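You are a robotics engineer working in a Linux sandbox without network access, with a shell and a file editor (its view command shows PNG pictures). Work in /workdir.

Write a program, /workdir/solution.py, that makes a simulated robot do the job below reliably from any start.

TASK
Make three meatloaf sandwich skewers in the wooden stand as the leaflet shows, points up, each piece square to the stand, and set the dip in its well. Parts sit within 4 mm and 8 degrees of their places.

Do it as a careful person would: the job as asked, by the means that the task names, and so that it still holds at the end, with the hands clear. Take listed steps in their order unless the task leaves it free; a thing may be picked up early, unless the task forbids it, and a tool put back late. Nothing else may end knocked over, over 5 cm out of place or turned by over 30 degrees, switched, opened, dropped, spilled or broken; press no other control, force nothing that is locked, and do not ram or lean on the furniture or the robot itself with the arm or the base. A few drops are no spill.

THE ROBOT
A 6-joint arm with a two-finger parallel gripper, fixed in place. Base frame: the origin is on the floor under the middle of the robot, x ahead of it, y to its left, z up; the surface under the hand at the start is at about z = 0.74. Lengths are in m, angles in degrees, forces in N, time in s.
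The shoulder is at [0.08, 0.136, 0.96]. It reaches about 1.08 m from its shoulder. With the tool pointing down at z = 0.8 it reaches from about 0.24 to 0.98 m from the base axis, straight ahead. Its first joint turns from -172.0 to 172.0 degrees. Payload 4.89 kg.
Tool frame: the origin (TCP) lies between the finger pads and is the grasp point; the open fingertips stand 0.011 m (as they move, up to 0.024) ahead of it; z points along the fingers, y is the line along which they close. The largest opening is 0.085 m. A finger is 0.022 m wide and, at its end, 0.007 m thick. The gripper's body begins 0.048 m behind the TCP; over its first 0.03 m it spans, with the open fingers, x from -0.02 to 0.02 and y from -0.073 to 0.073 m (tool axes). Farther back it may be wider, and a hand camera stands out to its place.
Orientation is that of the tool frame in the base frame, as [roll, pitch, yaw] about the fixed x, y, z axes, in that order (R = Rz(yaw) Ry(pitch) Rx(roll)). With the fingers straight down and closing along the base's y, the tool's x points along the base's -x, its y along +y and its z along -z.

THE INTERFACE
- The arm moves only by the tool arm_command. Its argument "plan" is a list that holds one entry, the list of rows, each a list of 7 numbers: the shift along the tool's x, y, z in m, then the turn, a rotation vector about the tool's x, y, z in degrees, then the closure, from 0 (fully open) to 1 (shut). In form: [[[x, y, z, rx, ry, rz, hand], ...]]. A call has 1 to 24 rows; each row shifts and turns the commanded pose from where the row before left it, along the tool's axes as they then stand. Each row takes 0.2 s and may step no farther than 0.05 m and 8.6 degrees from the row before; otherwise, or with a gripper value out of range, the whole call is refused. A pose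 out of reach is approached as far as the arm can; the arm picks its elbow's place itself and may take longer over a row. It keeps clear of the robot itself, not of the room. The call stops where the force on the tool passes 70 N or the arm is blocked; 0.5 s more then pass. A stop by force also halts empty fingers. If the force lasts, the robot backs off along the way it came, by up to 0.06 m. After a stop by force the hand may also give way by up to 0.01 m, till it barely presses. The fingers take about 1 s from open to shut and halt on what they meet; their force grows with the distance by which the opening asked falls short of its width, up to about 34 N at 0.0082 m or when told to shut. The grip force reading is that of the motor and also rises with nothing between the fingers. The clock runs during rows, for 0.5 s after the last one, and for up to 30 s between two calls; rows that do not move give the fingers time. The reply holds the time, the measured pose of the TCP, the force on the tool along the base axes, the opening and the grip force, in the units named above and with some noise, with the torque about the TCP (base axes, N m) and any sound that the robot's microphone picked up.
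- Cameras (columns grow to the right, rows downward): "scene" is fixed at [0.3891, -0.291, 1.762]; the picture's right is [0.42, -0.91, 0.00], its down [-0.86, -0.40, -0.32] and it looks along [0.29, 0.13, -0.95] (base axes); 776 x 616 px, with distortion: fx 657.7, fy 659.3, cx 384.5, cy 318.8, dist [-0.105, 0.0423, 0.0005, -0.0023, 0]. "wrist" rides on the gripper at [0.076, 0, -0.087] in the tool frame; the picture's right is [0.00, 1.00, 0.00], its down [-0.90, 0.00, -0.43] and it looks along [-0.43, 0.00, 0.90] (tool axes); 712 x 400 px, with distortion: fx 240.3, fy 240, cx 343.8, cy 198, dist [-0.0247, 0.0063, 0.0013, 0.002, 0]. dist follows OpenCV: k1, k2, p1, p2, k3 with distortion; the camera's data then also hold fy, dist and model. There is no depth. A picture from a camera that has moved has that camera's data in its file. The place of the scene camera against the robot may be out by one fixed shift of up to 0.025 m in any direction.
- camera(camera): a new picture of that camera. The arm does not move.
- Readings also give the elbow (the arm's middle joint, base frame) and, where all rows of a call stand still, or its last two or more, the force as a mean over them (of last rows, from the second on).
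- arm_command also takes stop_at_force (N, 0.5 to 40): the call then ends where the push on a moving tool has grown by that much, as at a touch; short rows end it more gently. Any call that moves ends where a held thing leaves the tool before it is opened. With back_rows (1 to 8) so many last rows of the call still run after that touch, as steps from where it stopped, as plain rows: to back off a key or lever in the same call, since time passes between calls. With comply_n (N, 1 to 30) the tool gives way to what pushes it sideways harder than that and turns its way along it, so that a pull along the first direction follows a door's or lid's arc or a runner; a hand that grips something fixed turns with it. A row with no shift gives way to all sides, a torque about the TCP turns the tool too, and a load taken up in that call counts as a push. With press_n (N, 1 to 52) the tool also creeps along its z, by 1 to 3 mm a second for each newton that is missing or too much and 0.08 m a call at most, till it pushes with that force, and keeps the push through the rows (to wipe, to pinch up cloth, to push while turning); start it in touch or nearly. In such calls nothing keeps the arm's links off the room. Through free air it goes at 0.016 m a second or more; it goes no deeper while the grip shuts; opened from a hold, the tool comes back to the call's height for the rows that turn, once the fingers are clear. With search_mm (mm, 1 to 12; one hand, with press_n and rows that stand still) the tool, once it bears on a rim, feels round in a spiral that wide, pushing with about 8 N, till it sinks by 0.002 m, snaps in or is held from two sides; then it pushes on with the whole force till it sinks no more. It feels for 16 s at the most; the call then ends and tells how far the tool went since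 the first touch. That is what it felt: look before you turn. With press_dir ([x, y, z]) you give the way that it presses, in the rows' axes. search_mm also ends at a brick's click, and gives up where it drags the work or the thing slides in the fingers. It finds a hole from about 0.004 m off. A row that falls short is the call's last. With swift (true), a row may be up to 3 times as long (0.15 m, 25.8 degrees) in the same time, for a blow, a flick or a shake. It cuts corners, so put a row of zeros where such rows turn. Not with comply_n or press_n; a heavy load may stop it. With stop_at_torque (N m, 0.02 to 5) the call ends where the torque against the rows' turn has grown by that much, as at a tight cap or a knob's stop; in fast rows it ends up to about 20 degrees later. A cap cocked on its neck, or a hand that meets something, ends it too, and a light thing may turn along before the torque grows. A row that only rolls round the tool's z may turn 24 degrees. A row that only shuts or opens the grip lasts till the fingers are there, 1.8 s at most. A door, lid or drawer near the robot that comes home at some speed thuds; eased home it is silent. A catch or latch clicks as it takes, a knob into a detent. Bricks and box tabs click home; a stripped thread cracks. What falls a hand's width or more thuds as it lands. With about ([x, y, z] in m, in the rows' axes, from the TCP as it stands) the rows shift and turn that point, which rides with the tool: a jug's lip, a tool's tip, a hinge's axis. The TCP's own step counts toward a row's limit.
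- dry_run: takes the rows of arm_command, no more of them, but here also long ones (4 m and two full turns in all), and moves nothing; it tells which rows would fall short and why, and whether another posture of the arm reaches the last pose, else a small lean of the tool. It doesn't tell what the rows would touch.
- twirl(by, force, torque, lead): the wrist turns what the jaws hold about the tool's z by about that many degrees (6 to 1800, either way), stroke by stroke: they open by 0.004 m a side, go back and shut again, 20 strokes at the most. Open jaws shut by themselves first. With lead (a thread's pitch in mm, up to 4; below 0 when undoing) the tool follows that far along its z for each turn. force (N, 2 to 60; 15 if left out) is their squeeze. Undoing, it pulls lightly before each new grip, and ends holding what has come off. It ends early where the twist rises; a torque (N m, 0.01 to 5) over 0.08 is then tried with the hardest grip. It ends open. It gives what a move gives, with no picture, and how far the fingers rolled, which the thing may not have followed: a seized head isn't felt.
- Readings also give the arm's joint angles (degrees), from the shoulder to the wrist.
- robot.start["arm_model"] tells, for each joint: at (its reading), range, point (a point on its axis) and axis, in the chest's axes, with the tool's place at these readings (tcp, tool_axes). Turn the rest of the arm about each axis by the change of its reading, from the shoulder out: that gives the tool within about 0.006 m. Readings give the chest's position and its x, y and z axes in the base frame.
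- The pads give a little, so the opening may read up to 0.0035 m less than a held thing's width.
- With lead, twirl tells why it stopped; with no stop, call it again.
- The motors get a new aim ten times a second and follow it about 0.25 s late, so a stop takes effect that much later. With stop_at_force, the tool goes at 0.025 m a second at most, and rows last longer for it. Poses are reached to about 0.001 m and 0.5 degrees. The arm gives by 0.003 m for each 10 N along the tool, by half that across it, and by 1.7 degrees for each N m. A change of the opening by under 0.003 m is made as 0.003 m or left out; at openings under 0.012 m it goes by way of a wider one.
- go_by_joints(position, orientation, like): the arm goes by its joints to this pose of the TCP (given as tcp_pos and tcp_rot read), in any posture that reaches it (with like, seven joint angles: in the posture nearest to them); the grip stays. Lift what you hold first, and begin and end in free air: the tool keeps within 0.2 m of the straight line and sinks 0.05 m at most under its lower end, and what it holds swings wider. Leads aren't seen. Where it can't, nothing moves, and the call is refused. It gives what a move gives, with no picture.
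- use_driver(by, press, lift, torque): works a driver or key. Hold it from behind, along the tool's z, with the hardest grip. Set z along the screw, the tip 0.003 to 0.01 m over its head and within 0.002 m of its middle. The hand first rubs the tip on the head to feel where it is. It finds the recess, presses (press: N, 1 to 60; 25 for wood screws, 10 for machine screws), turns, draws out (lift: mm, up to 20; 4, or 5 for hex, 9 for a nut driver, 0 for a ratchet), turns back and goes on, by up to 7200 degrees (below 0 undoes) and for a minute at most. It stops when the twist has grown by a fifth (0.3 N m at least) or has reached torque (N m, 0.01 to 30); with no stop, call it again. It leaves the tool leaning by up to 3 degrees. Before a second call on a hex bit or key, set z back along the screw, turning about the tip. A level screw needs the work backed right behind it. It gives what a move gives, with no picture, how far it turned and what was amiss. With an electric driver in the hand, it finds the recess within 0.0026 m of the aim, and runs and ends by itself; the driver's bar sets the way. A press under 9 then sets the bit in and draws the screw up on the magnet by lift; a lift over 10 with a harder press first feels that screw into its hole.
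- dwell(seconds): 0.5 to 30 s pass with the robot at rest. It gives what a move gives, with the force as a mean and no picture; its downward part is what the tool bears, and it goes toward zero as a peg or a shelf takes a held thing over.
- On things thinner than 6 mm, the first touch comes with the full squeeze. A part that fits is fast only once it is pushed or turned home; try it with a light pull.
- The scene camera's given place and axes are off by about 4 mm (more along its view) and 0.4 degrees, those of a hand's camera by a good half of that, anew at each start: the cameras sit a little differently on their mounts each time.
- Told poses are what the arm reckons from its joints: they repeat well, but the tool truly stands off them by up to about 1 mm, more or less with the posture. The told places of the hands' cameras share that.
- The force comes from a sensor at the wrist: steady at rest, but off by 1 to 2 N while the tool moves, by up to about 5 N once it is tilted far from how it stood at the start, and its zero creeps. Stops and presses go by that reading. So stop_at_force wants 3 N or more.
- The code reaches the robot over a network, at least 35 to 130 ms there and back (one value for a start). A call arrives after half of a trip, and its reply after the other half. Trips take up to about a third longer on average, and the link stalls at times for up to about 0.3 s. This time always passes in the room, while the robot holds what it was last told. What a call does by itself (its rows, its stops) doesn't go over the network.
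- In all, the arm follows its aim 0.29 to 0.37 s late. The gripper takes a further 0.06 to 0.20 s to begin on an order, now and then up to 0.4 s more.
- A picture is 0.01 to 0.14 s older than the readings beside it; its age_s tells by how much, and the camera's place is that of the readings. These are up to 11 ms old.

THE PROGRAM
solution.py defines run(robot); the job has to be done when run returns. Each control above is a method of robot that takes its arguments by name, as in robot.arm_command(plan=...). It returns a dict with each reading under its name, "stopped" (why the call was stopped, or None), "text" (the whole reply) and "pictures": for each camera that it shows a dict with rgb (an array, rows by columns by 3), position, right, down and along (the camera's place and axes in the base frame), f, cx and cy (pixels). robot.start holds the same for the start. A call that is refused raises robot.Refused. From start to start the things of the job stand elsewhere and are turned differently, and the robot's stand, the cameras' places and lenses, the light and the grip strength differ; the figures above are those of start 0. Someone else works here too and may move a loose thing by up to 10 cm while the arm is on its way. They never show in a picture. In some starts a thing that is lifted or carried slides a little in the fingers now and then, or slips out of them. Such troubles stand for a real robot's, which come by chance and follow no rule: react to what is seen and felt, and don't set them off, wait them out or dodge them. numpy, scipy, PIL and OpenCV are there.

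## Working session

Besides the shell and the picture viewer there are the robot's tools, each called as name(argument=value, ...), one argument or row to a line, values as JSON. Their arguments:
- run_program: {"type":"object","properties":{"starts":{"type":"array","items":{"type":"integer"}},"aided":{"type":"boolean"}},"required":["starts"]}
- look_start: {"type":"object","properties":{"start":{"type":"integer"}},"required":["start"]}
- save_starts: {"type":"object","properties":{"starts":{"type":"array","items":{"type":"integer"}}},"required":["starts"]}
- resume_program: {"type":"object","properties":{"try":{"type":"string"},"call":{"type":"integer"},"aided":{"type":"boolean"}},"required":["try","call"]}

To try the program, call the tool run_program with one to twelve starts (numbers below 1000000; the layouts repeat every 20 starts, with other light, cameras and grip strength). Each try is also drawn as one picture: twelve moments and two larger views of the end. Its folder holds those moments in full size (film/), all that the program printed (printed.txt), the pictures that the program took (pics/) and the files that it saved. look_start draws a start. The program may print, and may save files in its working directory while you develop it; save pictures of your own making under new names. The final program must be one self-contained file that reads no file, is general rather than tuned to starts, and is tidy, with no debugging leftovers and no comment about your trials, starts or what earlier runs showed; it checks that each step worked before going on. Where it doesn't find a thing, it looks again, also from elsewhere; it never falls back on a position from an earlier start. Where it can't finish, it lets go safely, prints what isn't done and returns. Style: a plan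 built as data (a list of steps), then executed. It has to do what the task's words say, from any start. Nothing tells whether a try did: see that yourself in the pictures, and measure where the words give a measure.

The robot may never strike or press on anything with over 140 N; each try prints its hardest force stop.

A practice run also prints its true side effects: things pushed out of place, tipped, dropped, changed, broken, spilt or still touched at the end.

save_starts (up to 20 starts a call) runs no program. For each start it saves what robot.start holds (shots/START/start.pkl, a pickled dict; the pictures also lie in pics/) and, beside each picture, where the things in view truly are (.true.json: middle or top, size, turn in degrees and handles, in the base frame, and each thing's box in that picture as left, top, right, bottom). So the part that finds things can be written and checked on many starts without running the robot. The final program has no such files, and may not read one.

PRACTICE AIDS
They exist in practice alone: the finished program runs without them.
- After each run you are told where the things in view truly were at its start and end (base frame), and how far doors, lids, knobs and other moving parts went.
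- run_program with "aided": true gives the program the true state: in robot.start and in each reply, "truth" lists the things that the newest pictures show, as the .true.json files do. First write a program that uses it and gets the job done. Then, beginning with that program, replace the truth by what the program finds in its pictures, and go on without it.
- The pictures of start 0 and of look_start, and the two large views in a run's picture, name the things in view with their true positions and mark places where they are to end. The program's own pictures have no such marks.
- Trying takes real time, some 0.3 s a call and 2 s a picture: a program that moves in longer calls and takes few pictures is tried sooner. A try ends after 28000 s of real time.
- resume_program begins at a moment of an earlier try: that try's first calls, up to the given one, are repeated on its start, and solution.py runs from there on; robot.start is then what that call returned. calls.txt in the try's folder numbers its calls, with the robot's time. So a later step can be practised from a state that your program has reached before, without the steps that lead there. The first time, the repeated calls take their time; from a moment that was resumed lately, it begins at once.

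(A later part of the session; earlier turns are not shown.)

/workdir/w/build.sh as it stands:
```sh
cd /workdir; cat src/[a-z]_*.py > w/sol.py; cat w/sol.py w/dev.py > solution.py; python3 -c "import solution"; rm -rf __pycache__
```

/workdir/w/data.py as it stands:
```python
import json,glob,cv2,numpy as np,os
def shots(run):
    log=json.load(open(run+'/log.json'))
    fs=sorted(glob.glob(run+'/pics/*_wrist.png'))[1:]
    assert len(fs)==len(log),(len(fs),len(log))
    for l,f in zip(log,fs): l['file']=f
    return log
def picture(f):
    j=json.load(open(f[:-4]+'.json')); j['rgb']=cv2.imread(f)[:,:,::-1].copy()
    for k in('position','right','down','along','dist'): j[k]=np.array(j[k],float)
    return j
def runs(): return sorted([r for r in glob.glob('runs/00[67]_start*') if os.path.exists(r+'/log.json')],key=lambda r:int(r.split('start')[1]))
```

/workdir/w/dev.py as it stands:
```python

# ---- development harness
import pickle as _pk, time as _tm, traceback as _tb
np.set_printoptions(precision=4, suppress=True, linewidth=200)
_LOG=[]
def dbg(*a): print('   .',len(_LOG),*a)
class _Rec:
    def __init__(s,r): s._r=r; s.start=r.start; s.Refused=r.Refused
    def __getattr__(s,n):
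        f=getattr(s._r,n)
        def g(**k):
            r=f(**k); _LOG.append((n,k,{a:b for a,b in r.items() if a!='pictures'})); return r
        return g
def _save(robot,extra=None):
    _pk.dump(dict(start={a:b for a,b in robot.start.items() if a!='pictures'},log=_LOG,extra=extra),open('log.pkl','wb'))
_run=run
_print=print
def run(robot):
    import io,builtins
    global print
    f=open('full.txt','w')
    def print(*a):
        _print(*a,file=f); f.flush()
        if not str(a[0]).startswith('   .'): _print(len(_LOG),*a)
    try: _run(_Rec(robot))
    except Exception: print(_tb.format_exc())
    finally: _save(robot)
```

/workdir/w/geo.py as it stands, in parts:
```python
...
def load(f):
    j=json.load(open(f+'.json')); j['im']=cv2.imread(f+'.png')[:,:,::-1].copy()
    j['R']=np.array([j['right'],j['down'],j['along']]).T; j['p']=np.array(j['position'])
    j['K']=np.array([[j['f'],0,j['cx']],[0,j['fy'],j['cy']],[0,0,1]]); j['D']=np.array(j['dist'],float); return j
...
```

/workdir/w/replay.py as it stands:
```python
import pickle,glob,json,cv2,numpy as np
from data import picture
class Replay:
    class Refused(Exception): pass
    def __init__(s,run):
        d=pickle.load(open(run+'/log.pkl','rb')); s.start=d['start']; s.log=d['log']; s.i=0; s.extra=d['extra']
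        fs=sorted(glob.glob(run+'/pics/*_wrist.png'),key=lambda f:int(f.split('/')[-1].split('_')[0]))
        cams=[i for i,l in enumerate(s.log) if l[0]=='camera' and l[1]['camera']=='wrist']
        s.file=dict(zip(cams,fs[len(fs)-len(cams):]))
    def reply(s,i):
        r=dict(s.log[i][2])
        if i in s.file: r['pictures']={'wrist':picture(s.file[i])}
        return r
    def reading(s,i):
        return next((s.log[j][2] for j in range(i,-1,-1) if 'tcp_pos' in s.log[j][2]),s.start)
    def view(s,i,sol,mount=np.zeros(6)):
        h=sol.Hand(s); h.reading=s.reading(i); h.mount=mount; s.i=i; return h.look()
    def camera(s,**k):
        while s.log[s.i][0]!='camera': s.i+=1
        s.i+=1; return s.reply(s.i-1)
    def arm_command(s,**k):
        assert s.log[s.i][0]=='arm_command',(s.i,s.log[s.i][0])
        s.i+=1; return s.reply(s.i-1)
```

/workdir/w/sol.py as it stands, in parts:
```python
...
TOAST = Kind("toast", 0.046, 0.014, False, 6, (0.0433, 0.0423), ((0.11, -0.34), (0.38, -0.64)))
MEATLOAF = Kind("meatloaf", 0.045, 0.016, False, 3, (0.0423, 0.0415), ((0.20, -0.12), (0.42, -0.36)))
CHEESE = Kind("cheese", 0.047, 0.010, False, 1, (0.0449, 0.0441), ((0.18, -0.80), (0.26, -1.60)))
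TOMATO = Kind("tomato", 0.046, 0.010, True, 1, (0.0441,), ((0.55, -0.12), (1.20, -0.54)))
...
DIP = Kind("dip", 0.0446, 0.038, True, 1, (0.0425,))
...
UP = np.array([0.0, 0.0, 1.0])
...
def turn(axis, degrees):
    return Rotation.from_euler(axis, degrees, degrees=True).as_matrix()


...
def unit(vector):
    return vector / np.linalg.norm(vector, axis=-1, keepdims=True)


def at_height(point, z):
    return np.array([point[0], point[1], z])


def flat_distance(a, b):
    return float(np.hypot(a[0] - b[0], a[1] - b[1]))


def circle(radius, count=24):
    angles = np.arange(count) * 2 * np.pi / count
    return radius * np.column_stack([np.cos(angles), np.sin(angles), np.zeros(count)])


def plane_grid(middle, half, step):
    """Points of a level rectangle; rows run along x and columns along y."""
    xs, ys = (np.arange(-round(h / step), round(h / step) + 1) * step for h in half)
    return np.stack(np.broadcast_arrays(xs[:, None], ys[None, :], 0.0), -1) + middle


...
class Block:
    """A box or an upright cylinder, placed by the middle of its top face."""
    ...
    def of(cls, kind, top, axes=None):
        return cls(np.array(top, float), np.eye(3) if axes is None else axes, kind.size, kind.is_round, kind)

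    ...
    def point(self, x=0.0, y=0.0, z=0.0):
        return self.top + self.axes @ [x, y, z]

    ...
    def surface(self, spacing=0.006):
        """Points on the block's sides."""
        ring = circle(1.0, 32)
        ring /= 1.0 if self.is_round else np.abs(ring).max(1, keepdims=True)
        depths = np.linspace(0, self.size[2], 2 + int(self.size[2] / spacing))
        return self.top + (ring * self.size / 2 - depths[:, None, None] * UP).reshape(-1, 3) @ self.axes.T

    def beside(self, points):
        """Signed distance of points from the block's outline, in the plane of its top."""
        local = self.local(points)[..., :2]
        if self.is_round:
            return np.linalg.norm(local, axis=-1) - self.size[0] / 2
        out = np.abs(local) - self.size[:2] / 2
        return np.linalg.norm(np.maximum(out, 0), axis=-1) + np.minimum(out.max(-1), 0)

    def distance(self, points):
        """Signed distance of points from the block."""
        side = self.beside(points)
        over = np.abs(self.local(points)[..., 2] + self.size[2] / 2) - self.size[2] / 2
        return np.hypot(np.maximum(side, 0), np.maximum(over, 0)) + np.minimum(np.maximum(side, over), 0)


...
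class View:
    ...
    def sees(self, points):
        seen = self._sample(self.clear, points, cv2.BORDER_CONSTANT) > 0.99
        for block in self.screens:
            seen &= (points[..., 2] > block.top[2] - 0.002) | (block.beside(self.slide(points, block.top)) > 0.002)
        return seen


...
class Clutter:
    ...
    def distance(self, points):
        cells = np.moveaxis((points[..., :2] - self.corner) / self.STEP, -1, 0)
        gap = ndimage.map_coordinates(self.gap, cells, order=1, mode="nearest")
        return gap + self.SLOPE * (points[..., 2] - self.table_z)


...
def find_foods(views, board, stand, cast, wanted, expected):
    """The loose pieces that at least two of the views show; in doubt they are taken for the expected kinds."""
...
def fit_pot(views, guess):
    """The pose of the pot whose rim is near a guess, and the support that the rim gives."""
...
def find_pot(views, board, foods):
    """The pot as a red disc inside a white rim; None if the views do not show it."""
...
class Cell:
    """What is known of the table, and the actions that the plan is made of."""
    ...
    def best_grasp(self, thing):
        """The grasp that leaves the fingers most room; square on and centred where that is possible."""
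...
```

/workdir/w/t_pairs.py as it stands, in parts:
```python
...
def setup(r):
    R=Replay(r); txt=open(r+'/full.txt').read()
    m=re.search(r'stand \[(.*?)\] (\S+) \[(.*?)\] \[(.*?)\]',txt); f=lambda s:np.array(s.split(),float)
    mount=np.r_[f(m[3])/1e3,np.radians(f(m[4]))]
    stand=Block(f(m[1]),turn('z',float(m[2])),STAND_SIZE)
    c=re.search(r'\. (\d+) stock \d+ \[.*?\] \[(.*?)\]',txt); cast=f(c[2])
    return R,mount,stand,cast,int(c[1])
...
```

View /workdir/w/a.png

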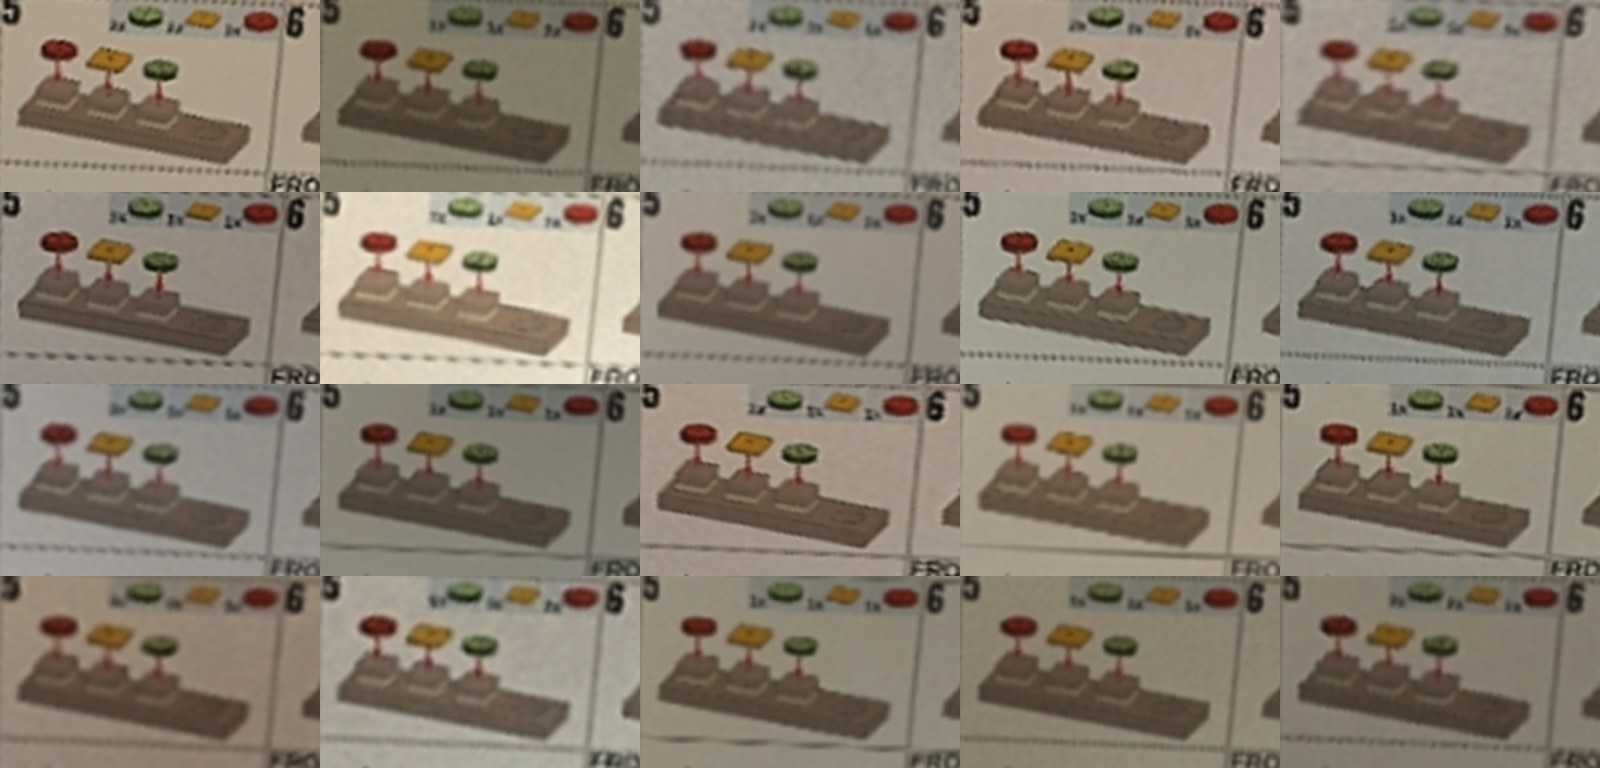

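```bash
cd /workdir && cat > w/t_cover.py <<'EOF'
import sys,time,json; sys.path.insert(0,'w')
from t_pairs import *
P=[]
for s in range(20):
    T=json.load(open(f'shots/{s}/pics/000_scene.true.json')); T=T if isinstance(T,list) else next(v for v in T.values() if isinstance(v,list))
    P+=[(s,*t['centre']) for t in T if t['name'].split()[-1] in('square','slice','pot')]
P=np.array(P); rad=np.hypot(P[:,1]-.06,P[:,2])
R=Replay('runs/022_start51')
stand,board,rack,clutter,things,ch=pickle.load(open('w/c51.pkl','rb'))
def work(seed):
    rng=np.random.default_rng(seed)
    cell=Cell(R); cell.stand,cell.board,cell.rack,cell.clutter,cell.things,cell.racked=stand,board,rack,clutter,[],()
    while True:
        kind=(TOAST,MEATLOAF,CHEESE,TOMATO,DIP)[rng.integers(5)]
        p=stand.point(rng.uniform(-.18,.16),rng.uniform(-.46,.40)); b=board.beside(p); axes=turn('z',rng.uniform(0,90))
        if b<0: t=Block.of(kind,at_height(p,.752+kind.height),axes)
        else:
            t=Block.of(kind,at_height(p,.74+kind.height),axes)
            if board.distance(t.surface(.002)).min()<0:
                out=unit(np.array([board.beside(p+d)-board.beside(p-d) for d in np.eye(3)*1e-4])*[1,1,0])
                for a in np.radians(np.arange(5,45,.5)):
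                    t.axes=Rotation.from_rotvec(np.cross(UP,out)*a).as_matrix()@axes; t.top[2]+=.74-t.surface()[:,2].min()
                    bottom=t.point(z=-kind.height)+plane_grid(np.zeros(3),(.023,.023),.001).reshape(-1,3)@t.axes.T
                    bottom=bottom[t.beside(bottom)<0]
                    if board.distance(bottom).min()>-.0002: break
                if t.tilt>35: continue
        S=t.surface()
        if min(stand.beside(S).min(),rack.beside(S).min())>.012 and clutter.distance(at_height(t.top,.74)[None])>.045: break
    t0=time.time(); g=cell.best_grasp(t)
    return kind.name,t.top,t.yaw,t.tilt,g and g.merit,g and np.degrees(np.arccos(min(1,-g.axes[:,2]@t.axes[:,2]))),time.time()-t0
if __name__=='__main__':
    print('x',P[:,1].min(),P[:,1].max(),'y',P[:,2].min(),P[:,2].max(),'radii',np.sort(rad)[-6:])
    O=Pool(2).map(work,range(int(sys.argv[1])))
    for o in O:
        if o[4] is None: print('NONE',o[0],o[1]*1e3,'yaw %.0f tilt %.0f'%o[2:4],'r %.3f'%np.hypot(o[1][0]-.06,o[1][1]),'board %.0f'%(board.beside(o[1])*1e3))
    print(len(O),'leaning',sum(o[3]>1 for o in O),'pitch',np.unique([round(o[5]) for o in O if o[4] is not None],return_counts=True),'time',max(o[6] for o in O))
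EOF
python3 w/t_cover.py 1500
```

```text
x 0.391 0.858 y -0.655 0.305 radii [0.91 0.93 0.93 0.94 0.98 0.99]
NONE toast [ 833.96 -606.2   765.03] yaw 81 tilt 30 r 0.983 board 3
1500 leaning 192 pitch (array([ 0, 12, 20, 28, 36, 44, 52]), array([1292,  112,   50,   32,    8,    2,    3])) time 0.08583211898803711
```

```bash
cd /workdir && sh w/build.sh && rm -rf w/src_v4 && cp -r src w/src_v4
```

```text
(no output)
```

run_program(
  starts=[62,63,64,65,66,67,68,69,70,71,72,73],
  aided=true,
)

```text
start 62: the program ran to its end; ended at 989 s after 714 calls; force stops 0; side effects: none; picture: runs/024_start62/film.png
truly, at the start (base frame, m): dip pot middle [0.546, -0.591, 0.759], turned 45.0 degrees; toast square middle [0.557, 0.005, 0.759], turned 98.0 degrees; toast square middle [0.503, -0.121, 0.759], turned -21.0 degrees; steel skewer middle [0.71, -0.132, 0.804], turned -90.0 degrees; meatloaf square middle [0.515, -0.319, 0.76], turned 112.0 degrees; tomato slice middle [0.641, -0.656, 0.745], turned -159.0 degrees; toast square middle [0.67, 0.026, 0.759], turned 107.0 degrees; toast square middle [0.582, 0.071, 0.759], turned 100.0 degrees; steel skewer middle [0.71, -0.177, 0.804], turned -90.0 degrees; meatloaf square middle [0.588, -0.448, 0.76], turned 25.0 degrees; cheese square middle [0.744, -0.513, 0.757], turned -84.0 degrees; toast square middle [0.492, 0.087, 0.759], turned 6.0 degrees; toast square middle [0.636, 0.148, 0.758], turned -112.0 degrees; steel skewer middle [0.71, -0.222, 0.804], turned -90.0 degrees; meatloaf square middle [0.446, -0.515, 0.76], turned -57.0 degrees; cucumber slice middle [0.534, -0.522, 0.757], turned -175.0 degrees
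truly, at the end (base frame, m): dip pot middle [0.61, -0.312, 0.775], turned 120.0 degrees; toast square middle [0.61, -0.237, 0.823], turned 90.0 degrees; toast square middle [0.609, -0.237, 0.783], turned -90.0 degrees; steel skewer middle [0.61, -0.093, 0.808], turned -90.0 degrees; meatloaf square middle [0.611, -0.093, 0.798], turned 180.0 degrees; tomato slice middle [0.611, -0.093, 0.811], turned 115.0 degrees; toast square middle [0.609, -0.165, 0.783], turned 179.0 degrees; toast square middle [0.61, -0.165, 0.823], turned 90.0 degrees; steel skewer middle [0.61, -0.165, 0.808], turned -90.0 degrees; meatloaf square middle [0.61, -0.165, 0.798], turned 90.0 degrees; cheese square middle [0.611, -0.164, 0.811], turned 0.0 degrees; toast square middle [0.61, -0.093, 0.783], turned 90.0 degrees; toast square middle [0.61, -0.092, 0.823], turned -90.0 degrees; steel skewer middle [0.609, -0.237, 0.808], turned -89.0 degrees; meatloaf square middle [0.61, -0.237, 0.798], turned 0.0 degrees; cucumber slice middle [0.609, -0.237, 0.811], turned 140.0 degrees
714 The three skewers and the dip are in the stand.

start 63: the program ran to its end; ended at 1176 s after 865 calls; force stops 0; side effects: none; picture: runs/024_start63/film.png
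truly, at the start (base frame, m): dip pot middle [0.462, -0.287, 0.771], turned -169.0 degrees; toast square middle [0.511, -0.01, 0.759], turned 78.0 degrees; toast square middle [0.501, 0.199, 0.758], turned 33.0 degrees; steel skewer middle [0.71, -0.081, 0.804], turned -90.0 degrees; meatloaf square middle [0.454, -0.376, 0.76], turned 43.0 degrees; tomato slice middle [0.527, -0.406, 0.757], turned -75.0 degrees; toast square middle [0.695, -0.005, 0.759], turned 165.0 degrees; toast square middle [0.597, 0.114, 0.759], turned -127.0 degrees; steel skewer middle [0.71, -0.126, 0.804], turned -90.0 degrees; meatloaf square middle [0.722, -0.498, 0.76], turned -44.0 degrees; cheese square middle [0.499, -0.52, 0.753], turned -141.0 degrees; toast square middle [0.715, 0.194, 0.759], turned 164.0 degrees; toast square middle [0.76, 0.103, 0.756], turned -83.0 degrees; steel skewer middle [0.71, -0.171, 0.804], turned -90.0 degrees; meatloaf square middle [0.498, -0.183, 0.76], turned 27.0 degrees; cucumber slice middle [0.59, -0.564, 0.745], turned -140.0 degrees
truly, at the end (base frame, m): dip pot middle [0.609, -0.263, 0.775], turned 114.0 degrees; toast square middle [0.61, -0.115, 0.783], turned 1.0 degrees; toast square middle [0.61, -0.187, 0.823], turned 90.0 degrees; steel skewer middle [0.61, -0.043, 0.808], turned -90.0 degrees; meatloaf square middle [0.61, -0.187, 0.798], turned 90.0 degrees; tomato slice middle [0.61, -0.042, 0.811], turned -162.0 degrees; toast square middle [0.61, -0.186, 0.783], turned 91.0 degrees; toast square middle [0.61, -0.115, 0.823], turned 180.0 degrees; steel skewer middle [0.61, -0.116, 0.808], turned -90.0 degrees; meatloaf square middle [0.609, -0.115, 0.798], turned -90.0 degrees; cheese square middle [0.61, -0.115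, 0.811], turned -90.0 degrees; toast square middle [0.61, -0.042, 0.823], turned 90.0 degrees; toast square middle [0.61, -0.042, 0.783], turned 0.0 degrees; steel skewer middle [0.609, -0.187, 0.808], turned -90.0 degrees; meatloaf square middle [0.611, -0.043, 0.798], turned 89.0 degrees; cucumber slice middle [0.61, -0.186, 0.811], turned 139.0 degrees
674 thread toast on skewer 3 as layer 4: the toast is not where it was
741 set the dip in its well: the dip is not where it was
791 set the dip in its well: the dip is not where it was
865 The three skewers and the dip are in the stand.

start 64: the program ran to its end; ended at 863 s after 676 calls; force stops 0; side effects: none; picture: runs/024_start64/film.png
truly, at the start (base frame, m): dip pot middle [0.465, -0.169, 0.771], turned -136.0 degrees; toast square middle [0.467, 0.184, 0.759], turned 10.0 degrees; toast square middle [0.436, 0.265, 0.759], turned 63.0 degrees; steel skewer middle [0.66, 0.019, 0.804], turned -90.0 degrees; meatloaf square middle [0.426, -0.094, 0.76], turned 67.0 degrees; tomato slice middle [0.576, -0.413, 0.754], turned 71.0 degrees; toast square middle [0.598, 0.138, 0.759], turned 68.0 degrees; toast square middle [0.55, 0.288, 0.759], turned -167.0 degrees; steel skewer middle [0.66, -0.026, 0.804], turned -90.0 degrees; meatloaf square middle [0.449, -0.392, 0.76], turned 178.0 degrees; cheese square middle [0.675, -0.398, 0.757], turned -41.0 degrees; toast square middle [0.458, 0.083, 0.759], turned -36.0 degrees; toast square middle [0.673, 0.176, 0.759], turned 57.0 degrees; steel skewer middle [0.66, -0.071, 0.804], turned -90.0 degrees; meatloaf square middle [0.678, -0.216, 0.76], turned 90.0 degrees; cucumber slice middle [0.474, -0.26, 0.757], turned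 -135.0 degrees
truly, at the end (base frame, m): dip pot middle [0.559, -0.163, 0.775], turned -62.0 degrees; toast square middle [0.561, 0.057, 0.783], turned 90.0 degrees; toast square middle [0.56, -0.087, 0.783], turned 0.0 degrees; steel skewer middle [0.561, 0.058, 0.808], turned -89.0 degrees; meatloaf square middle [0.56, -0.086, 0.798], turned 0.0 degrees; tomato slice middle [0.56, 0.059, 0.811], turned 90.0 degrees; toast square middle [0.56, -0.086, 0.823], turned 90.0 degrees; toast square middle [0.56, -0.015, 0.783], turned -90.0 degrees; steel skewer middle [0.559, -0.014, 0.808], turned -90.0 degrees; meatloaf square middle [0.56, -0.015, 0.798], turned 90.0 degrees; cheese square middle [0.56, -0.014, 0.811], turned -90.0 degrees; toast square middle [0.56, -0.015, 0.823], turned -90.0 degrees; toast square middle [0.56, 0.057, 0.823], turned 0.0 degrees; steel skewer middle [0.56, -0.087, 0.808], turned -91.0 degrees; meatloaf square middle [0.561, 0.058, 0.798], turned 0.0 degrees; cucumber slice middle [0.56, -0.086, 0.811], turned 144.0 degrees
676 The three skewers and the dip are in the stand.

start 65: the program ran to its end; ended at 912 s after 697 calls; force stops 0; side effects: none; picture: runs/024_start65/film.png
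truly, at the start (base frame, m): dip pot middle [0.476, -0.105, 0.771], turned 97.0 degrees; toast square middle [0.508, 0.305, 0.756], turned -18.0 degrees; toast square middle [0.576, 0.288, 0.759], turned 178.0 degrees; steel skewer middle [0.71, 0.019, 0.804], turned -90.0 degrees; meatloaf square middle [0.461, -0.213, 0.76], turned 110.0 degrees; tomato slice middle [0.482, -0.29, 0.757], turned 118.0 degrees; toast square middle [0.602, 0.208, 0.759], turned -97.0 degrees; toast square middle [0.715, 0.07, 0.759], turned 20.0 degrees; steel skewer middle [0.71, -0.026, 0.804], turned -90.0 degrees; meatloaf square middle [0.588, -0.285, 0.76], turned -170.0 degrees; cheese square middle [0.486, -0.395, 0.757], turned -137.0 degrees; toast square middle [0.702, 0.167, 0.759], turned -162.0 degrees; toast square middle [0.652, 0.284, 0.759], turned 159.0 degrees; steel skewer middle [0.71, -0.071, 0.804], turned -90.0 degrees; meatloaf square middle [0.704, -0.227, 0.76], turned -72.0 degrees; cucumber slice middle [0.489, -0.476, 0.745], turned -130.0 degrees
truly, at the end (base frame, m): dip pot middle [0.609, -0.163, 0.775], turned 171.0 degrees; toast square middle [0.611, 0.057, 0.823], turned -90.0 degrees; toast square middle [0.61, 0.057, 0.783], turned 90.0 degrees; steel skewer middle [0.61, 0.057, 0.808], turned -90.0 degrees; meatloaf square middle [0.61, -0.087, 0.798], turned 179.0 degrees; tomato slice middle [0.609, 0.056, 0.811], turned 31.0 degrees; toast square middle [0.609, -0.015, 0.783], turned -179.0 degrees; toast square middle [0.609, -0.087, 0.823], turned 0.0 degrees; steel skewer middle [0.609, -0.016, 0.808], turned -90.0 degrees; meatloaf square middle [0.61, 0.058, 0.798], turned -91.0 degrees; cheese square middle [0.609, -0.015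, 0.811], turned -90.0 degrees; toast square middle [0.61, -0.087, 0.783], turned -90.0 degrees; toast square middle [0.61, -0.015, 0.823], turned 90.0 degrees; steel skewer middle [0.61, -0.087, 0.808], turned -90.0 degrees; meatloaf square middle [0.61, -0.014, 0.798], turned 0.0 degrees; cucumber slice middle [0.609, -0.087, 0.811], turned 149.0 degrees
697 The three skewers and the dip are in the stand.

start 66: the program ran to its end; ended at 1150 s after 811 calls; force stops 0; side effects: none; picture: runs/024_start66/film.png
truly, at the start (base frame, m): dip pot middle [0.556, -0.277, 0.771], turned -56.0 degrees; toast square middle [0.548, -0.037, 0.759], turned 7.0 degrees; toast square middle [0.557, 0.095, 0.759], turned -88.0 degrees; steel skewer middle [0.76, -0.131, 0.804], turned -90.0 degrees; meatloaf square middle [0.796, -0.583, 0.754], turned -139.0 degrees; tomato slice middle [0.709, -0.44, 0.757], turned -31.0 degrees; toast square middle [0.812, 0.077, 0.756], turned 125.0 degrees; toast square middle [0.765, -0.071, 0.759], turned -174.0 degrees; steel skewer middle [0.76, -0.176, 0.804], turned -90.0 degrees; meatloaf square middle [0.609, -0.603, 0.748], turned 146.0 degrees; cheese square middle [0.699, -0.607, 0.745], turned -14.0 degrees; toast square middle [0.74, 0.152, 0.757], turned 98.0 degrees; toast square middle [0.655, 0.083, 0.759], turned -80.0 degrees; steel skewer middle [0.76, -0.221, 0.804], turned -90.0 degrees; meatloaf square middle [0.764, -0.339, 0.76], turned -127.0 degrees; cucumber slice middle [0.537, -0.527, 0.757], turned 170.0 degrees
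truly, at the end (base frame, m): dip pot middle [0.66, -0.313, 0.775], turned -139.0 degrees; toast square middle [0.66, -0.164, 0.783], turned 90.0 degrees; toast square middle [0.66, -0.093, 0.783], turned 0.0 degrees; steel skewer middle [0.66, -0.093, 0.808], turned -90.0 degrees; meatloaf square middle [0.661, -0.237, 0.798], turned -90.0 degrees; tomato slice middle [0.66, -0.093, 0.811], turned 49.0 degrees; toast square middle [0.66, -0.093, 0.823], turned 180.0 degrees; toast square middle [0.66, -0.236, 0.823], turned 180.0 degrees; steel skewer middle [0.66, -0.165, 0.808], turned -90.0 degrees; meatloaf square middle [0.66, -0.164, 0.798], turned 90.0 degrees; cheese square middle [0.66, -0.163, 0.811], turned -90.0 degrees; toast square middle [0.66, -0.164, 0.823], turned 90.0 degrees; toast square middle [0.661, -0.236, 0.783], turned 1.0 degrees; steel skewer middle [0.661, -0.236, 0.808], turned -90.0 degrees; meatloaf square middle [0.66, -0.092, 0.798], turned 180.0 degrees; cucumber slice middle [0.66, -0.237, 0.811], turned -107.0 degrees
811 The three skewers and the dip are in the stand.

start 67: the program ran to its end; ended at 995 s after 789 calls; force stops 0; side effects: none; picture: runs/024_start67/film.png
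truly, at the start (base frame, m): dip pot middle [0.595, -0.354, 0.771], turned -91.0 degrees; toast square middle [0.601, 0.069, 0.759], turned 66.0 degrees; toast square middle [0.618, 0.256, 0.759], turned 75.0 degrees; steel skewer middle [0.81, 0.018, 0.804], turned -90.0 degrees; meatloaf square middle [0.826, -0.156, 0.76], turned 48.0 degrees; tomato slice middle [0.618, -0.165, 0.757], turned 91.0 degrees; toast square middle [0.633, 0.143, 0.759], turned -16.0 degrees; toast square middle [0.841, 0.286, 0.759], turned 69.0 degrees; steel skewer middle [0.81, -0.027, 0.804], turned -90.0 degrees; meatloaf square middle [0.586, -0.099, 0.76], turned -15.0 degrees; cheese square middle [0.674, -0.267, 0.757], turned -19.0 degrees; toast square middle [0.761, 0.203, 0.759], turned -164.0 degrees; toast square middle [0.821, 0.098, 0.759], turned -165.0 degrees; steel skewer middle [0.81, -0.072, 0.804], turned -90.0 degrees; meatloaf square middle [0.823, -0.314, 0.76], turned -15.0 degrees; cucumber slice middle [0.725, -0.455, 0.745], turned 94.0 degrees
truly, at the end (base frame, m): dip pot middle [0.71, -0.163, 0.775], turned -9.0 degrees; toast square middle [0.71, -0.014, 0.823], turned 0.0 degrees; toast square middle [0.71, -0.014, 0.783], turned 0.0 degrees; steel skewer middle [0.71, 0.058, 0.808], turned -91.0 degrees; meatloaf square middle [0.709, -0.087, 0.798], turned 0.0 degrees; tomato slice middle [0.71, 0.058, 0.811], turned 13.0 degrees; toast square middle [0.71, 0.058, 0.783], turned -90.0 degrees; toast square middle [0.71, 0.057, 0.823], turned 0.0 degrees; steel skewer middle [0.71, -0.015, 0.808], turned -90.0 degrees; meatloaf square middle [0.711, 0.057, 0.798], turned -90.0 degrees; cheese square middle [0.71, -0.015, 0.811], turned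 -90.0 degrees; toast square middle [0.71, -0.087, 0.783], turned -90.0 degrees; toast square middle [0.71, -0.086, 0.823], turned -180.0 degrees; steel skewer middle [0.709, -0.087, 0.808], turned -90.0 degrees; meatloaf square middle [0.71, -0.016, 0.798], turned -90.0 degrees; cucumber slice middle [0.709, -0.087, 0.811], turned 18.0 degrees
334 thread meatloaf on skewer 1 as layer 2: the meatloaf slipped out of the fingers
376 thread meatloaf on skewer 1 as layer 2: the meatloaf slipped out of the fingers
789 The three skewers and the dip are in the stand.

start 68: the program ran to its end; ended at 1234 s after 888 calls; force stops 0; side effects: none; picture: runs/024_start68/film.png
truly, at the start (base frame, m): dip pot middle [0.522, -0.228, 0.771], turned -84.0 degrees; toast square middle [0.764, 0.112, 0.755], turned -25.0 degrees; toast square middle [0.507, 0.095, 0.759], turned -88.0 degrees; steel skewer middle [0.71, -0.131, 0.804], turned -90.0 degrees; meatloaf square middle [0.593, -0.434, 0.76], turned -17.0 degrees; tomato slice middle [0.708, -0.428, 0.757], turned -146.0 degrees; toast square middle [0.505, -0.037, 0.759], turned 94.0 degrees; toast square middle [0.6, 0.062, 0.759], turned 26.0 degrees; steel skewer middle [0.71, -0.176, 0.804], turned -90.0 degrees; meatloaf square middle [0.474, -0.296, 0.76], turned 64.0 degrees; cheese square middle [0.701, -0.651, 0.745], turned 153.0 degrees; toast square middle [0.652, -0.012, 0.759], turned 177.0 degrees; toast square middle [0.689, -0.086, 0.759], turned 87.0 degrees; steel skewer middle [0.71, -0.221, 0.804], turned -90.0 degrees; meatloaf square middle [0.532, -0.573, 0.755], turned -30.0 degrees; cucumber slice middle [0.704, -0.51, 0.757], turned -91.0 degrees
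truly, at the end (base frame, m): dip pot middle [0.611, -0.313, 0.775], turned 69.0 degrees; toast square middle [0.61, -0.237, 0.783], turned -90.0 degrees; toast square middle [0.609, -0.092, 0.783], turned 1.0 degrees; steel skewer middle [0.61, -0.093, 0.808], turned -90.0 degrees; meatloaf square middle [0.611, -0.092, 0.798], turned -90.0 degrees; tomato slice middle [0.61, -0.092, 0.811], turned -68.0 degrees; toast square middle [0.61, -0.165, 0.783], turned -180.0 degrees; toast square middle [0.611, -0.093, 0.823], turned 90.0 degrees; steel skewer middle [0.61, -0.165, 0.808], turned -90.0 degrees; meatloaf square middle [0.61, -0.165, 0.798], turned 0.0 degrees; cheese square middle [0.609, -0.164, 0.811], turned 90.0 degrees; toast square middle [0.611, -0.164, 0.823], turned -180.0 degrees; toast square middle [0.609, -0.237, 0.823], turned 180.0 degrees; steel skewer middle [0.609, -0.236, 0.808], turned -90.0 degrees; meatloaf square middle [0.61, -0.237, 0.798], turned -90.0 degrees; cucumber slice middle [0.609, -0.236, 0.811], turned -8.0 degrees
267 thread toast on skewer 2 as layer 1: the toast is not where it was
740 set the dip in its well: the dip slipped out of the fingers
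791 set the dip in its well: the dip is not where it was
888 The three skewers and the dip are in the stand.

start 69: the program ran to its end; ended at 948 s after 713 calls; force stops 0; side effects: none; picture: runs/024_start69/film.png
truly, at the start (base frame, m): dip pot middle [0.56, -0.111, 0.771], turned -20.0 degrees; toast square middle [0.548, 0.05, 0.759], turned -161.0 degrees; toast square middle [0.767, 0.082, 0.759], turned -166.0 degrees; steel skewer middle [0.76, -0.032, 0.804], turned -90.0 degrees; meatloaf square middle [0.577, -0.323, 0.76], turned 25.0 degrees; tomato slice middle [0.575, -0.533, 0.745], turned -11.0 degrees; toast square middle [0.645, 0.113, 0.759], turned -94.0 degrees; toast square middle [0.57, -0.023, 0.759], turned 161.0 degrees; steel skewer middle [0.76, -0.077, 0.804], turned -90.0 degrees; meatloaf square middle [0.755, -0.195, 0.76], turned 66.0 degrees; cheese square middle [0.756, -0.52, 0.745], turned -140.0 degrees; toast square middle [0.661, 0.199, 0.759], turned -178.0 degrees; toast square middle [0.795, 0.176, 0.759], turned -50.0 degrees; steel skewer middle [0.76, -0.122, 0.804], turned -90.0 degrees; meatloaf square middle [0.671, -0.298, 0.76], turned 72.0 degrees; cucumber slice middle [0.501, -0.406, 0.757], turned 1.0 degrees
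truly, at the end (base frame, m): dip pot middle [0.661, -0.213, 0.775], turned 55.0 degrees; toast square middle [0.66, -0.064, 0.823], turned -90.0 degrees; toast square middle [0.66, -0.137, 0.783], turned -90.0 degrees; steel skewer middle [0.66, 0.007, 0.808], turned -90.0 degrees; meatloaf square middle [0.66, 0.008, 0.798], turned 90.0 degrees; tomato slice middle [0.66, 0.008, 0.811], turned -96.0 degrees; toast square middle [0.66, -0.063, 0.783], turned -180.0 degrees; toast square middle [0.66, 0.007, 0.823], turned 90.0 degrees; steel skewer middle [0.659, -0.064, 0.808], turned -90.0 degrees; meatloaf square middle [0.661, -0.064, 0.798], turned 90.0 degrees; cheese square middle [0.659, -0.065, 0.811], turned 180.0 degrees; toast square middle [0.66, 0.007, 0.783], turned -90.0 degrees; toast square middle [0.66, -0.137, 0.823], turned 0.0 degrees; steel skewer middle [0.66, -0.137, 0.808], turned -90.0 degrees; meatloaf square middle [0.66, -0.137, 0.798], turned 90.0 degrees; cucumber slice middle [0.659, -0.137, 0.811], turned -80.0 degrees
713 The three skewers and the dip are in the stand.

start 70: the program ran to its end; ended at 966 s after 768 calls; force stops 0; side effects: none; picture: runs/024_start70/film.png
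truly, at the start (base frame, m): dip pot middle [0.657, -0.438, 0.771], turned -91.0 degrees; toast square middle [0.511, -0.039, 0.759], turned -98.0 degrees; toast square middle [0.53, 0.117, 0.759], turned 173.0 degrees; steel skewer middle [0.71, -0.131, 0.804], turned -90.0 degrees; meatloaf square middle [0.594, -0.591, 0.748], turned -176.0 degrees; tomato slice middle [0.716, -0.308, 0.757], turned 173.0 degrees; toast square middle [0.495, 0.033, 0.759], turned 78.0 degrees; toast square middle [0.595, 0.095, 0.759], turned -85.0 degrees; steel skewer middle [0.71, -0.176, 0.804], turned -90.0 degrees; meatloaf square middle [0.584, -0.398, 0.76], turned -94.0 degrees; cheese square middle [0.465, -0.281, 0.757], turned 83.0 degrees; toast square middle [0.699, 0.022, 0.759], turned -61.0 degrees; toast square middle [0.667, 0.121, 0.759], turned -118.0 degrees; steel skewer middle [0.71, -0.221, 0.804], turned -90.0 degrees; meatloaf square middle [0.727, -0.385, 0.76], turned 163.0 degrees; cucumber slice middle [0.454, -0.631, 0.745], turned -34.0 degrees
truly, at the end (base frame, m): dip pot middle [0.609, -0.312, 0.775], turned -15.0 degrees; toast square middle [0.61, -0.237, 0.823], turned -180.0 degrees; toast square middle [0.609, -0.165, 0.783], turned 90.0 degrees; steel skewer middle [0.61, -0.093, 0.808], turned -90.0 degrees; meatloaf square middle [0.61, -0.166, 0.798], turned 180.0 degrees; tomato slice middle [0.61, -0.093, 0.811], turned -104.0 degrees; toast square middle [0.61, -0.165, 0.823], turned 90.0 degrees; toast square middle [0.61, -0.093, 0.783], turned 0.0 degrees; steel skewer middle [0.609, -0.166, 0.808], turned -90.0 degrees; meatloaf square middle [0.61, -0.237, 0.798], turned -90.0 degrees; cheese square middle [0.61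, -0.165, 0.811], turned 0.0 degrees; toast square middle [0.61, -0.093, 0.823], turned 0.0 degrees; toast square middle [0.609, -0.237, 0.783], turned 180.0 degrees; steel skewer middle [0.61, -0.237, 0.808], turned -90.0 degrees; meatloaf square middle [0.61, -0.093, 0.798], turned 90.0 degrees; cucumber slice middle [0.61, -0.237, 0.811], turned 52.0 degrees
432 thread tomato on skewer 1 as layer 3: the tomato slipped out of the fingers
705 set the dip in its well: the dip is not where it was
768 The three skewers and the dip are in the stand.

start 71: the program ran to its end; ended at 1091 s after 800 calls; force stops 0; side effects: none; picture: runs/024_start71/film.png
truly, at the start (base frame, m): dip pot middle [0.542, -0.268, 0.771], turned -130.0 degrees; toast square middle [0.818, -0.115, 0.759], turned -84.0 degrees; toast square middle [0.705, 0.039, 0.759], turned -13.0 degrees; steel skewer middle [0.81, -0.181, 0.804], turned -90.0 degrees; meatloaf square middle [0.602, -0.442, 0.76], turned 81.0 degrees; tomato slice middle [0.737, -0.64, 0.745], turned -117.0 degrees; toast square middle [0.742, -0.065, 0.759], turned -102.0 degrees; toast square middle [0.776, 0.084, 0.759], turned -100.0 degrees; steel skewer middle [0.81, -0.226, 0.804], turned -90.0 degrees; meatloaf square middle [0.623, -0.27, 0.76], turned -172.0 degrees; cheese square middle [0.827, -0.628, 0.752], turned -160.0 degrees; toast square middle [0.806, -0.037, 0.759], turned -92.0 degrees; toast square middle [0.858, 0.028, 0.756], turned 175.0 degrees; steel skewer middle [0.81, -0.271, 0.804], turned -90.0 degrees; meatloaf square middle [0.702, -0.526, 0.76], turned -100.0 degrees; cucumber slice middle [0.628, -0.603, 0.757], turned 141.0 degrees
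truly, at the end (base frame, m): dip pot middle [0.71, -0.363, 0.775], turned -43.0 degrees; toast square middle [0.71, -0.287, 0.823], turned -90.0 degrees; toast square middle [0.711, -0.287, 0.783], turned -90.0 degrees; steel skewer middle [0.709, -0.143, 0.808], turned -90.0 degrees; meatloaf square middle [0.71, -0.215, 0.798], turned 0.0 degrees; tomato slice middle [0.709, -0.143, 0.811], turned -145.0 degrees; toast square middle [0.71, -0.215, 0.823], turned -90.0 degrees; toast square middle [0.709, -0.215, 0.783], turned -180.0 degrees; steel skewer middle [0.71, -0.214, 0.808], turned -90.0 degrees; meatloaf square middle [0.71, -0.144, 0.798], turned -89.0 degrees; cheese square middle [0.71, -0.216, 0.811], turned 90.0 degrees; toast square middle [0.71, -0.144, 0.783], turned 179.0 degrees; toast square middle [0.71, -0.142, 0.823], turned 90.0 degrees; steel skewer middle [0.71, -0.287, 0.808], turned -90.0 degrees; meatloaf square middle [0.71, -0.287, 0.798], turned 180.0 degrees; cucumber slice middle [0.71, -0.286, 0.811], turned -139.0 degrees
461 thread tomato on skewer 1 as layer 3: the tomato slipped out of the fingers
544 thread cheese on skewer 2 as layer 3: the cheese is not between the fingers
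567 thread cheese on skewer 2 as layer 3: the cheese has shifted in the fingers
800 The three skewers and the dip are in the stand.

start 72: the program ran to its end; ended at 908 s after 695 calls; force stops 0; side effects: none; picture: runs/024_start72/film.png
truly, at the start (base frame, m): dip pot middle [0.444, -0.225, 0.771], turned 18.0 degrees; toast square middle [0.568, 0.125, 0.759], turned 94.0 degrees; toast square middle [0.507, 0.195, 0.759], turned -88.0 degrees; steel skewer middle [0.71, -0.031, 0.804], turned -90.0 degrees; meatloaf square middle [0.659, -0.42, 0.76], turned -115.0 degrees; tomato slice middle [0.494, -0.519, 0.745], turned -15.0 degrees; toast square middle [0.753, 0.196, 0.758], turned -114.0 degrees; toast square middle [0.709, 0.068, 0.759], turned -103.0 degrees; steel skewer middle [0.71, -0.076, 0.804], turned -90.0 degrees; meatloaf square middle [0.707, -0.242, 0.76], turned 143.0 degrees; cheese square middle [0.743, -0.421, 0.757], turned 12.0 degrees; toast square middle [0.491, 0.004, 0.759], turned -32.0 degrees; toast square middle [0.683, 0.195, 0.759], turned -94.0 degrees; steel skewer middle [0.71, -0.121, 0.804], turned -90.0 degrees; meatloaf square middle [0.575, -0.315, 0.76], turned -157.0 degrees; cucumber slice middle [0.497, -0.15, 0.757], turned -37.0 degrees
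truly, at the end (base frame, m): dip pot middle [0.61, -0.213, 0.775], turned -66.0 degrees; toast square middle [0.61, -0.064, 0.783], turned -178.0 degrees; toast square middle [0.611, 0.007, 0.783], turned 0.0 degrees; steel skewer middle [0.61, 0.007, 0.808], turned -89.0 degrees; meatloaf square middle [0.609, -0.065, 0.798], turned 180.0 degrees; tomato slice middle [0.61, 0.008, 0.811], turned 62.0 degrees; toast square middle [0.61, -0.064, 0.823], turned -180.0 degrees; toast square middle [0.61, 0.007, 0.823], turned 180.0 degrees; steel skewer middle [0.61, -0.065, 0.808], turned -90.0 degrees; meatloaf square middle [0.61, -0.136, 0.798], turned 90.0 degrees; cheese square middle [0.61, -0.065, 0.811], turned 90.0 degrees; toast square middle [0.61, -0.136, 0.823], turned -90.0 degrees; toast square middle [0.61, -0.138, 0.783], turned 180.0 degrees; steel skewer middle [0.61, -0.137, 0.808], turned -90.0 degrees; meatloaf square middle [0.611, 0.007, 0.798], turned -90.0 degrees; cucumber slice middle [0.61, -0.137, 0.811], turned 48.0 degrees
377 thread meatloaf on skewer 3 as layer 2: the meatloaf is not where it was
695 The three skewers and the dip are in the stand.

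start 73: the program ran to its end; ended at 970 s after 727 calls; force stops 0; side effects: none; picture: runs/024_start73/film.png
truly, at the start (base frame, m): dip pot middle [0.501, -0.387, 0.771], turned -3.0 degrees; toast square middle [0.537, 0.017, 0.759], turned -172.0 degrees; toast square middle [0.592, 0.149, 0.758], turned -86.0 degrees; steel skewer middle [0.76, -0.131, 0.804], turned -90.0 degrees; meatloaf square middle [0.522, -0.202, 0.76], turned 69.0 degrees; tomato slice middle [0.792, -0.579, 0.745], turned -175.0 degrees; toast square middle [0.666, 0.026, 0.759], turned -9.0 degrees; toast square middle [0.805, 0.12, 0.757], turned -5.0 degrees; steel skewer middle [0.76, -0.176, 0.804], turned -90.0 degrees; meatloaf square middle [0.577, -0.436, 0.76], turned 65.0 degrees; cheese square middle [0.759, -0.301, 0.757], turned -7.0 degrees; toast square middle [0.762, -0.024, 0.759], turned 67.0 degrees; toast square middle [0.553, -0.051, 0.759], turned 93.0 degrees; steel skewer middle [0.76, -0.221, 0.804], turned -90.0 degrees; meatloaf square middle [0.659, -0.428, 0.76], turned 24.0 degrees; cucumber slice middle [0.591, -0.644, 0.745], turned 133.0 degrees
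truly, at the end (base frame, m): dip pot middle [0.66, -0.313, 0.775], turned -87.0 degrees; toast square middle [0.66, -0.093, 0.823], turned 180.0 degrees; toast square middle [0.659, -0.235, 0.823], turned -90.0 degrees; steel skewer middle [0.66, -0.093, 0.808], turned -91.0 degrees; meatloaf square middle [0.66, -0.093, 0.798], turned 0.0 degrees; tomato slice middle [0.66, -0.092, 0.811], turned -113.0 degrees; toast square middle [0.66, -0.164, 0.783], turned -90.0 degrees; toast square middle [0.66, -0.093, 0.783], turned -89.0 degrees; steel skewer middle [0.66, -0.165, 0.808], turned -90.0 degrees; meatloaf square middle [0.66, -0.237, 0.798], turned 0.0 degrees; cheese square middle [0.66, -0.165, 0.811], turned -90.0 degrees; toast square middle [0.66, -0.237, 0.783], turned 0.0 degrees; toast square middle [0.66, -0.165, 0.823], turned -180.0 degrees; steel skewer middle [0.66, -0.237, 0.808], turned -90.0 degrees; meatloaf square middle [0.661, -0.165, 0.798], turned 90.0 degrees; cucumber slice middle [0.659, -0.236, 0.811], turned -143.0 degrees
727 The three skewers and the dip are in the stand.
```

```bash
cd /workdir && cat > w/track.py <<'EOF'
import sys; sys.path.insert(0,'w')
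from replay import *
r,name,a,b=sys.argv[1],sys.argv[2],int(sys.argv[3]),int(sys.argv[4])
R=Replay(r); last=None
for i in range(a,min(b,len(R.log))):
    T=sorted((tuple(t['centre']),t.get('tilt')) for t in R.log[i][2].get('truth',[]) if name in t['name'])
    new=[t for t in T if last is None or all(np.linalg.norm(np.subtract(t[0],l[0]))>.002 for l in last)]
    if new: print(i,new); last=T if last is None or len(T)>=len(last) else last+new
EOF
for s in 63 70; do echo == $s; sed -n '/STEP set the dip/,$p' runs/024_start$s/full.txt | cut -c1-150 | head -34; python3 w/track.py runs/024_start$s dip 0 900 | head -5; done
```

```text
== 63
   . 731 STEP set the dip in its well 971.4
set the dip in its well: the dip is not where it was
   . 747 fit_stand [0.0625 0.9375 0.    ] 0.52
   . 747 pot [ 1.0625  8.     -7.875 ] 36.068186293463675 0.3174803654352824
   . 757 fit_stand [ 3.125  -3.1875 -0.1688] 0.66
   . 763 fit_stand [ 0.4375  0.5    -0.2437] 0.64
   . 763 pot [  4.5     5.125 -11.25 ] 26.226591618541452 0.3009316325187683
   . 763 STEP set the dip in its well 1023.3
   . 780 look_everywhere 3 []
set the dip in its well: the dip is not where it was
   . 797 fit_stand [ 0.3125  0.9375 -0.0187] 0.52
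   . 797 pot [ 2.5    7.375 -9.875] 32.05975865473724 0.31557518243789673
   . 807 fit_stand [ 1.5    -3.375  -2.1188] 0.66
   . 813 fit_stand [ 0.4375  0.6875 -0.225 ] 0.64
   . 813 pot [  4.9375   5.1875 -11.75  ] 26.94767045847605 0.300200621287028
   . 813 STEP set the dip in its well 1099.0
   . 830 look_everywhere 3 []
   . 835 take dip [ 0.4617 -0.2868  0.7896] yaw 0.0 tilt 0.0 heading -12.0 lean 0.0 open 56.6 merit 6.0
   . 839 rim 0.62
   . 839 lies_as_known (array([0.5625, 0.4375, 0.    ]), True)
   . 843 grip dip 42.5 0.0449 18.8 [0.5, -0.4, 0.8]
   . 844 rim 0.55
   . 844 load dip [0.3515 0.     8.5213] [-0.125  0.5   -0.   ] 18.8
   . 846 rim 0.6
   . 846 load dip [0.2265 0.5    8.5213] [-0.25 -0.5   0.  ] 19.0
   . 849 rim 0.52
   . 849 load dip [-0.0235 -0.      8.5213] [1.1875 0.75   0.    ] 18.6
   . 854 sunk (0.0, 0.0) [-0.6669 -0.1007  3.3126] [ -0.1669   0.2993 -19.7874] [0.7, 0.1, 0.9]
   . 863 fit_stand [ 0.4375  0.25   -0.1312] 0.52
   . 863 pot [-0.8125 -0.2813 -0.    ] 0.0 0.748814582824707
   . 863 STEP take the hand away 1172.0
The three skewers and the dip are in the stand.
0 [((0.462, -0.287, 0.771), 0)]
844 [((0.462, -0.286, 0.803), 0)]
846 [((0.462, -0.286, 0.813), 0)]
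847 [((0.611, -0.262, 0.814), 0)]
849 [((0.609, -0.264, 0.798), 0)]
== 70
   . 697 STEP set the dip in its well 870.8
   . 701 take dip [ 0.6571 -0.438   0.7898] yaw 0.0 tilt 0.0 heading -6.0 lean 0.0 open 56.6 merit 6.0
   . 705 rim 0.13
   . 705 lies_as_known None
set the dip in its well: the dip is not where it was
   . 712 fit_stand [-0.375  -0.0938  0.1125] 0.56
   . 712 pot [  1.375   -4.5312 -12.    ] 16.858817472245775 0.2825409173965454
   . 722 fit_stand [ 1.2188 -3.5312  0.075 ] 0.7
   . 728 fit_stand [-0.25    0.125  -0.0562] 0.66
   . 728 pot [  5.8125   0.75   -12.    ] 25.32813930828364 0.2888423800468445
   . 728 STEP set the dip in its well 908.0
   . 738 take dip [ 0.7082 -0.4175  0.7898] yaw 0.0 tilt 0.0 heading 9.0 lean 0.0 open 56.6 merit 6.0
   . 742 rim 0.64
   . 742 lies_as_known (array([0.1875, 0.1875, 0.    ]), True)
   . 746 grip dip 42.5 0.0449 18.4 [-0.2, -0.1, 0.8]
   . 747 rim 0.54
   . 747 load dip [ 0.0804 -0.      8.0895] [ 0.125  -1.1875 -0.0007] 18.4
   . 749 rim 0.55
   . 749 load dip [ 0.2054 -1.1875  8.0888] [ 0.125   1.25   -0.0007] 18.3
   . 752 rim 0.68
   . 752 load dip [0.3304 0.0625 8.0882] [-0.625  -0.125   0.0033] 18.3
   . 757 sunk (0.0, 0.0) [-0.5339  0.9353  2.6178] [ -0.6339   1.0158 -19.4818] [-0.2, -0.2, 0.1]
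   . 766 fit_stand [-0.4375  0.     -0.15  ] 0.56
   . 766 pot [-0.9687  1.1562 -1.0313] 0.0 0.7551906903584799
   . 766 STEP take the hand away 960.1
The three skewers and the dip are in the stand.
0 [((0.657, -0.438, 0.771), 0)]
703 [((0.708, -0.417, 0.771), 0)]
747 [((0.708, -0.418, 0.803), 0)]
749 [((0.708, -0.418, 0.814), 0)]
750 [((0.61, -0.312, 0.814), 1)]
```

```bash
cd /workdir && cat > w/t_pot63.py <<'EOF'
import sys,time; sys.path.insert(0,'w')
from t_pairs import *
r='runs/024_start63'
R,mount,stand,cast,n0=setup(r); cams=sorted(R.file)
board=Block(stand.point(z=-.024),np.eye(3),np.array([.3,.7,.012]))
ims=[]
for a,b in ((731,741),(780,791),(830,835)):
    idx=[i for i in cams if a<i<b]; V=[R.view(i,sol,mount) for i in idx]
    p=np.array([.462,-.287,.79])
    print(idx,[(bool(v.sees(p+circle(.016,8)).all()),round(flat_distance(v.position,p)/(v.position[2]-p[2]),2)) for v in V])
    for W in (V[:2],V):
        F=find_foods(W,board,stand,cast,lambda p:True,[])
        pot=find_pot(W,board,[]); print('  ',[(f.kind.name,f.top*1e3,round(f.merit,2)) for f in F if flat_distance(f.top,p)<.1],pot and (pot.top*1e3,pot.tilt),fit_pot(W[:3],p)[1])
    if a==731: ims=[cv2.imread(R.file[i]) for i in idx]
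cv2.imwrite('w/a.png',np.vstack([np.hstack(ims[:2]),np.hstack(ims[2:4])]))
EOF
python3 w/t_pot63.py
```

```text
[732, 734, 736, 738, 740] [(False, np.float64(3.42)), (False, np.float64(4.26)), (False, np.float64(4.41)), (False, np.float64(3.82)), (False, np.float64(3.36))]
   [] None 0.0
   [] None 0.0
[782, 784, 786, 788, 790] [(False, np.float64(3.34)), (False, np.float64(4.24)), (False, np.float64(4.35)), (False, np.float64(3.8)), (False, np.float64(3.28))]
   [] None 0.0
   [] None 0.0
[832, 834] [(True, np.float64(0.56)), (True, np.float64(0.57))]
   [] (array([ 461.8 , -286.86,  789.49]), 0.0) 0.6248584985733032
   [] (array([ 461.8 , -286.86,  789.49]), 0.0) 0.6248584985733032
```

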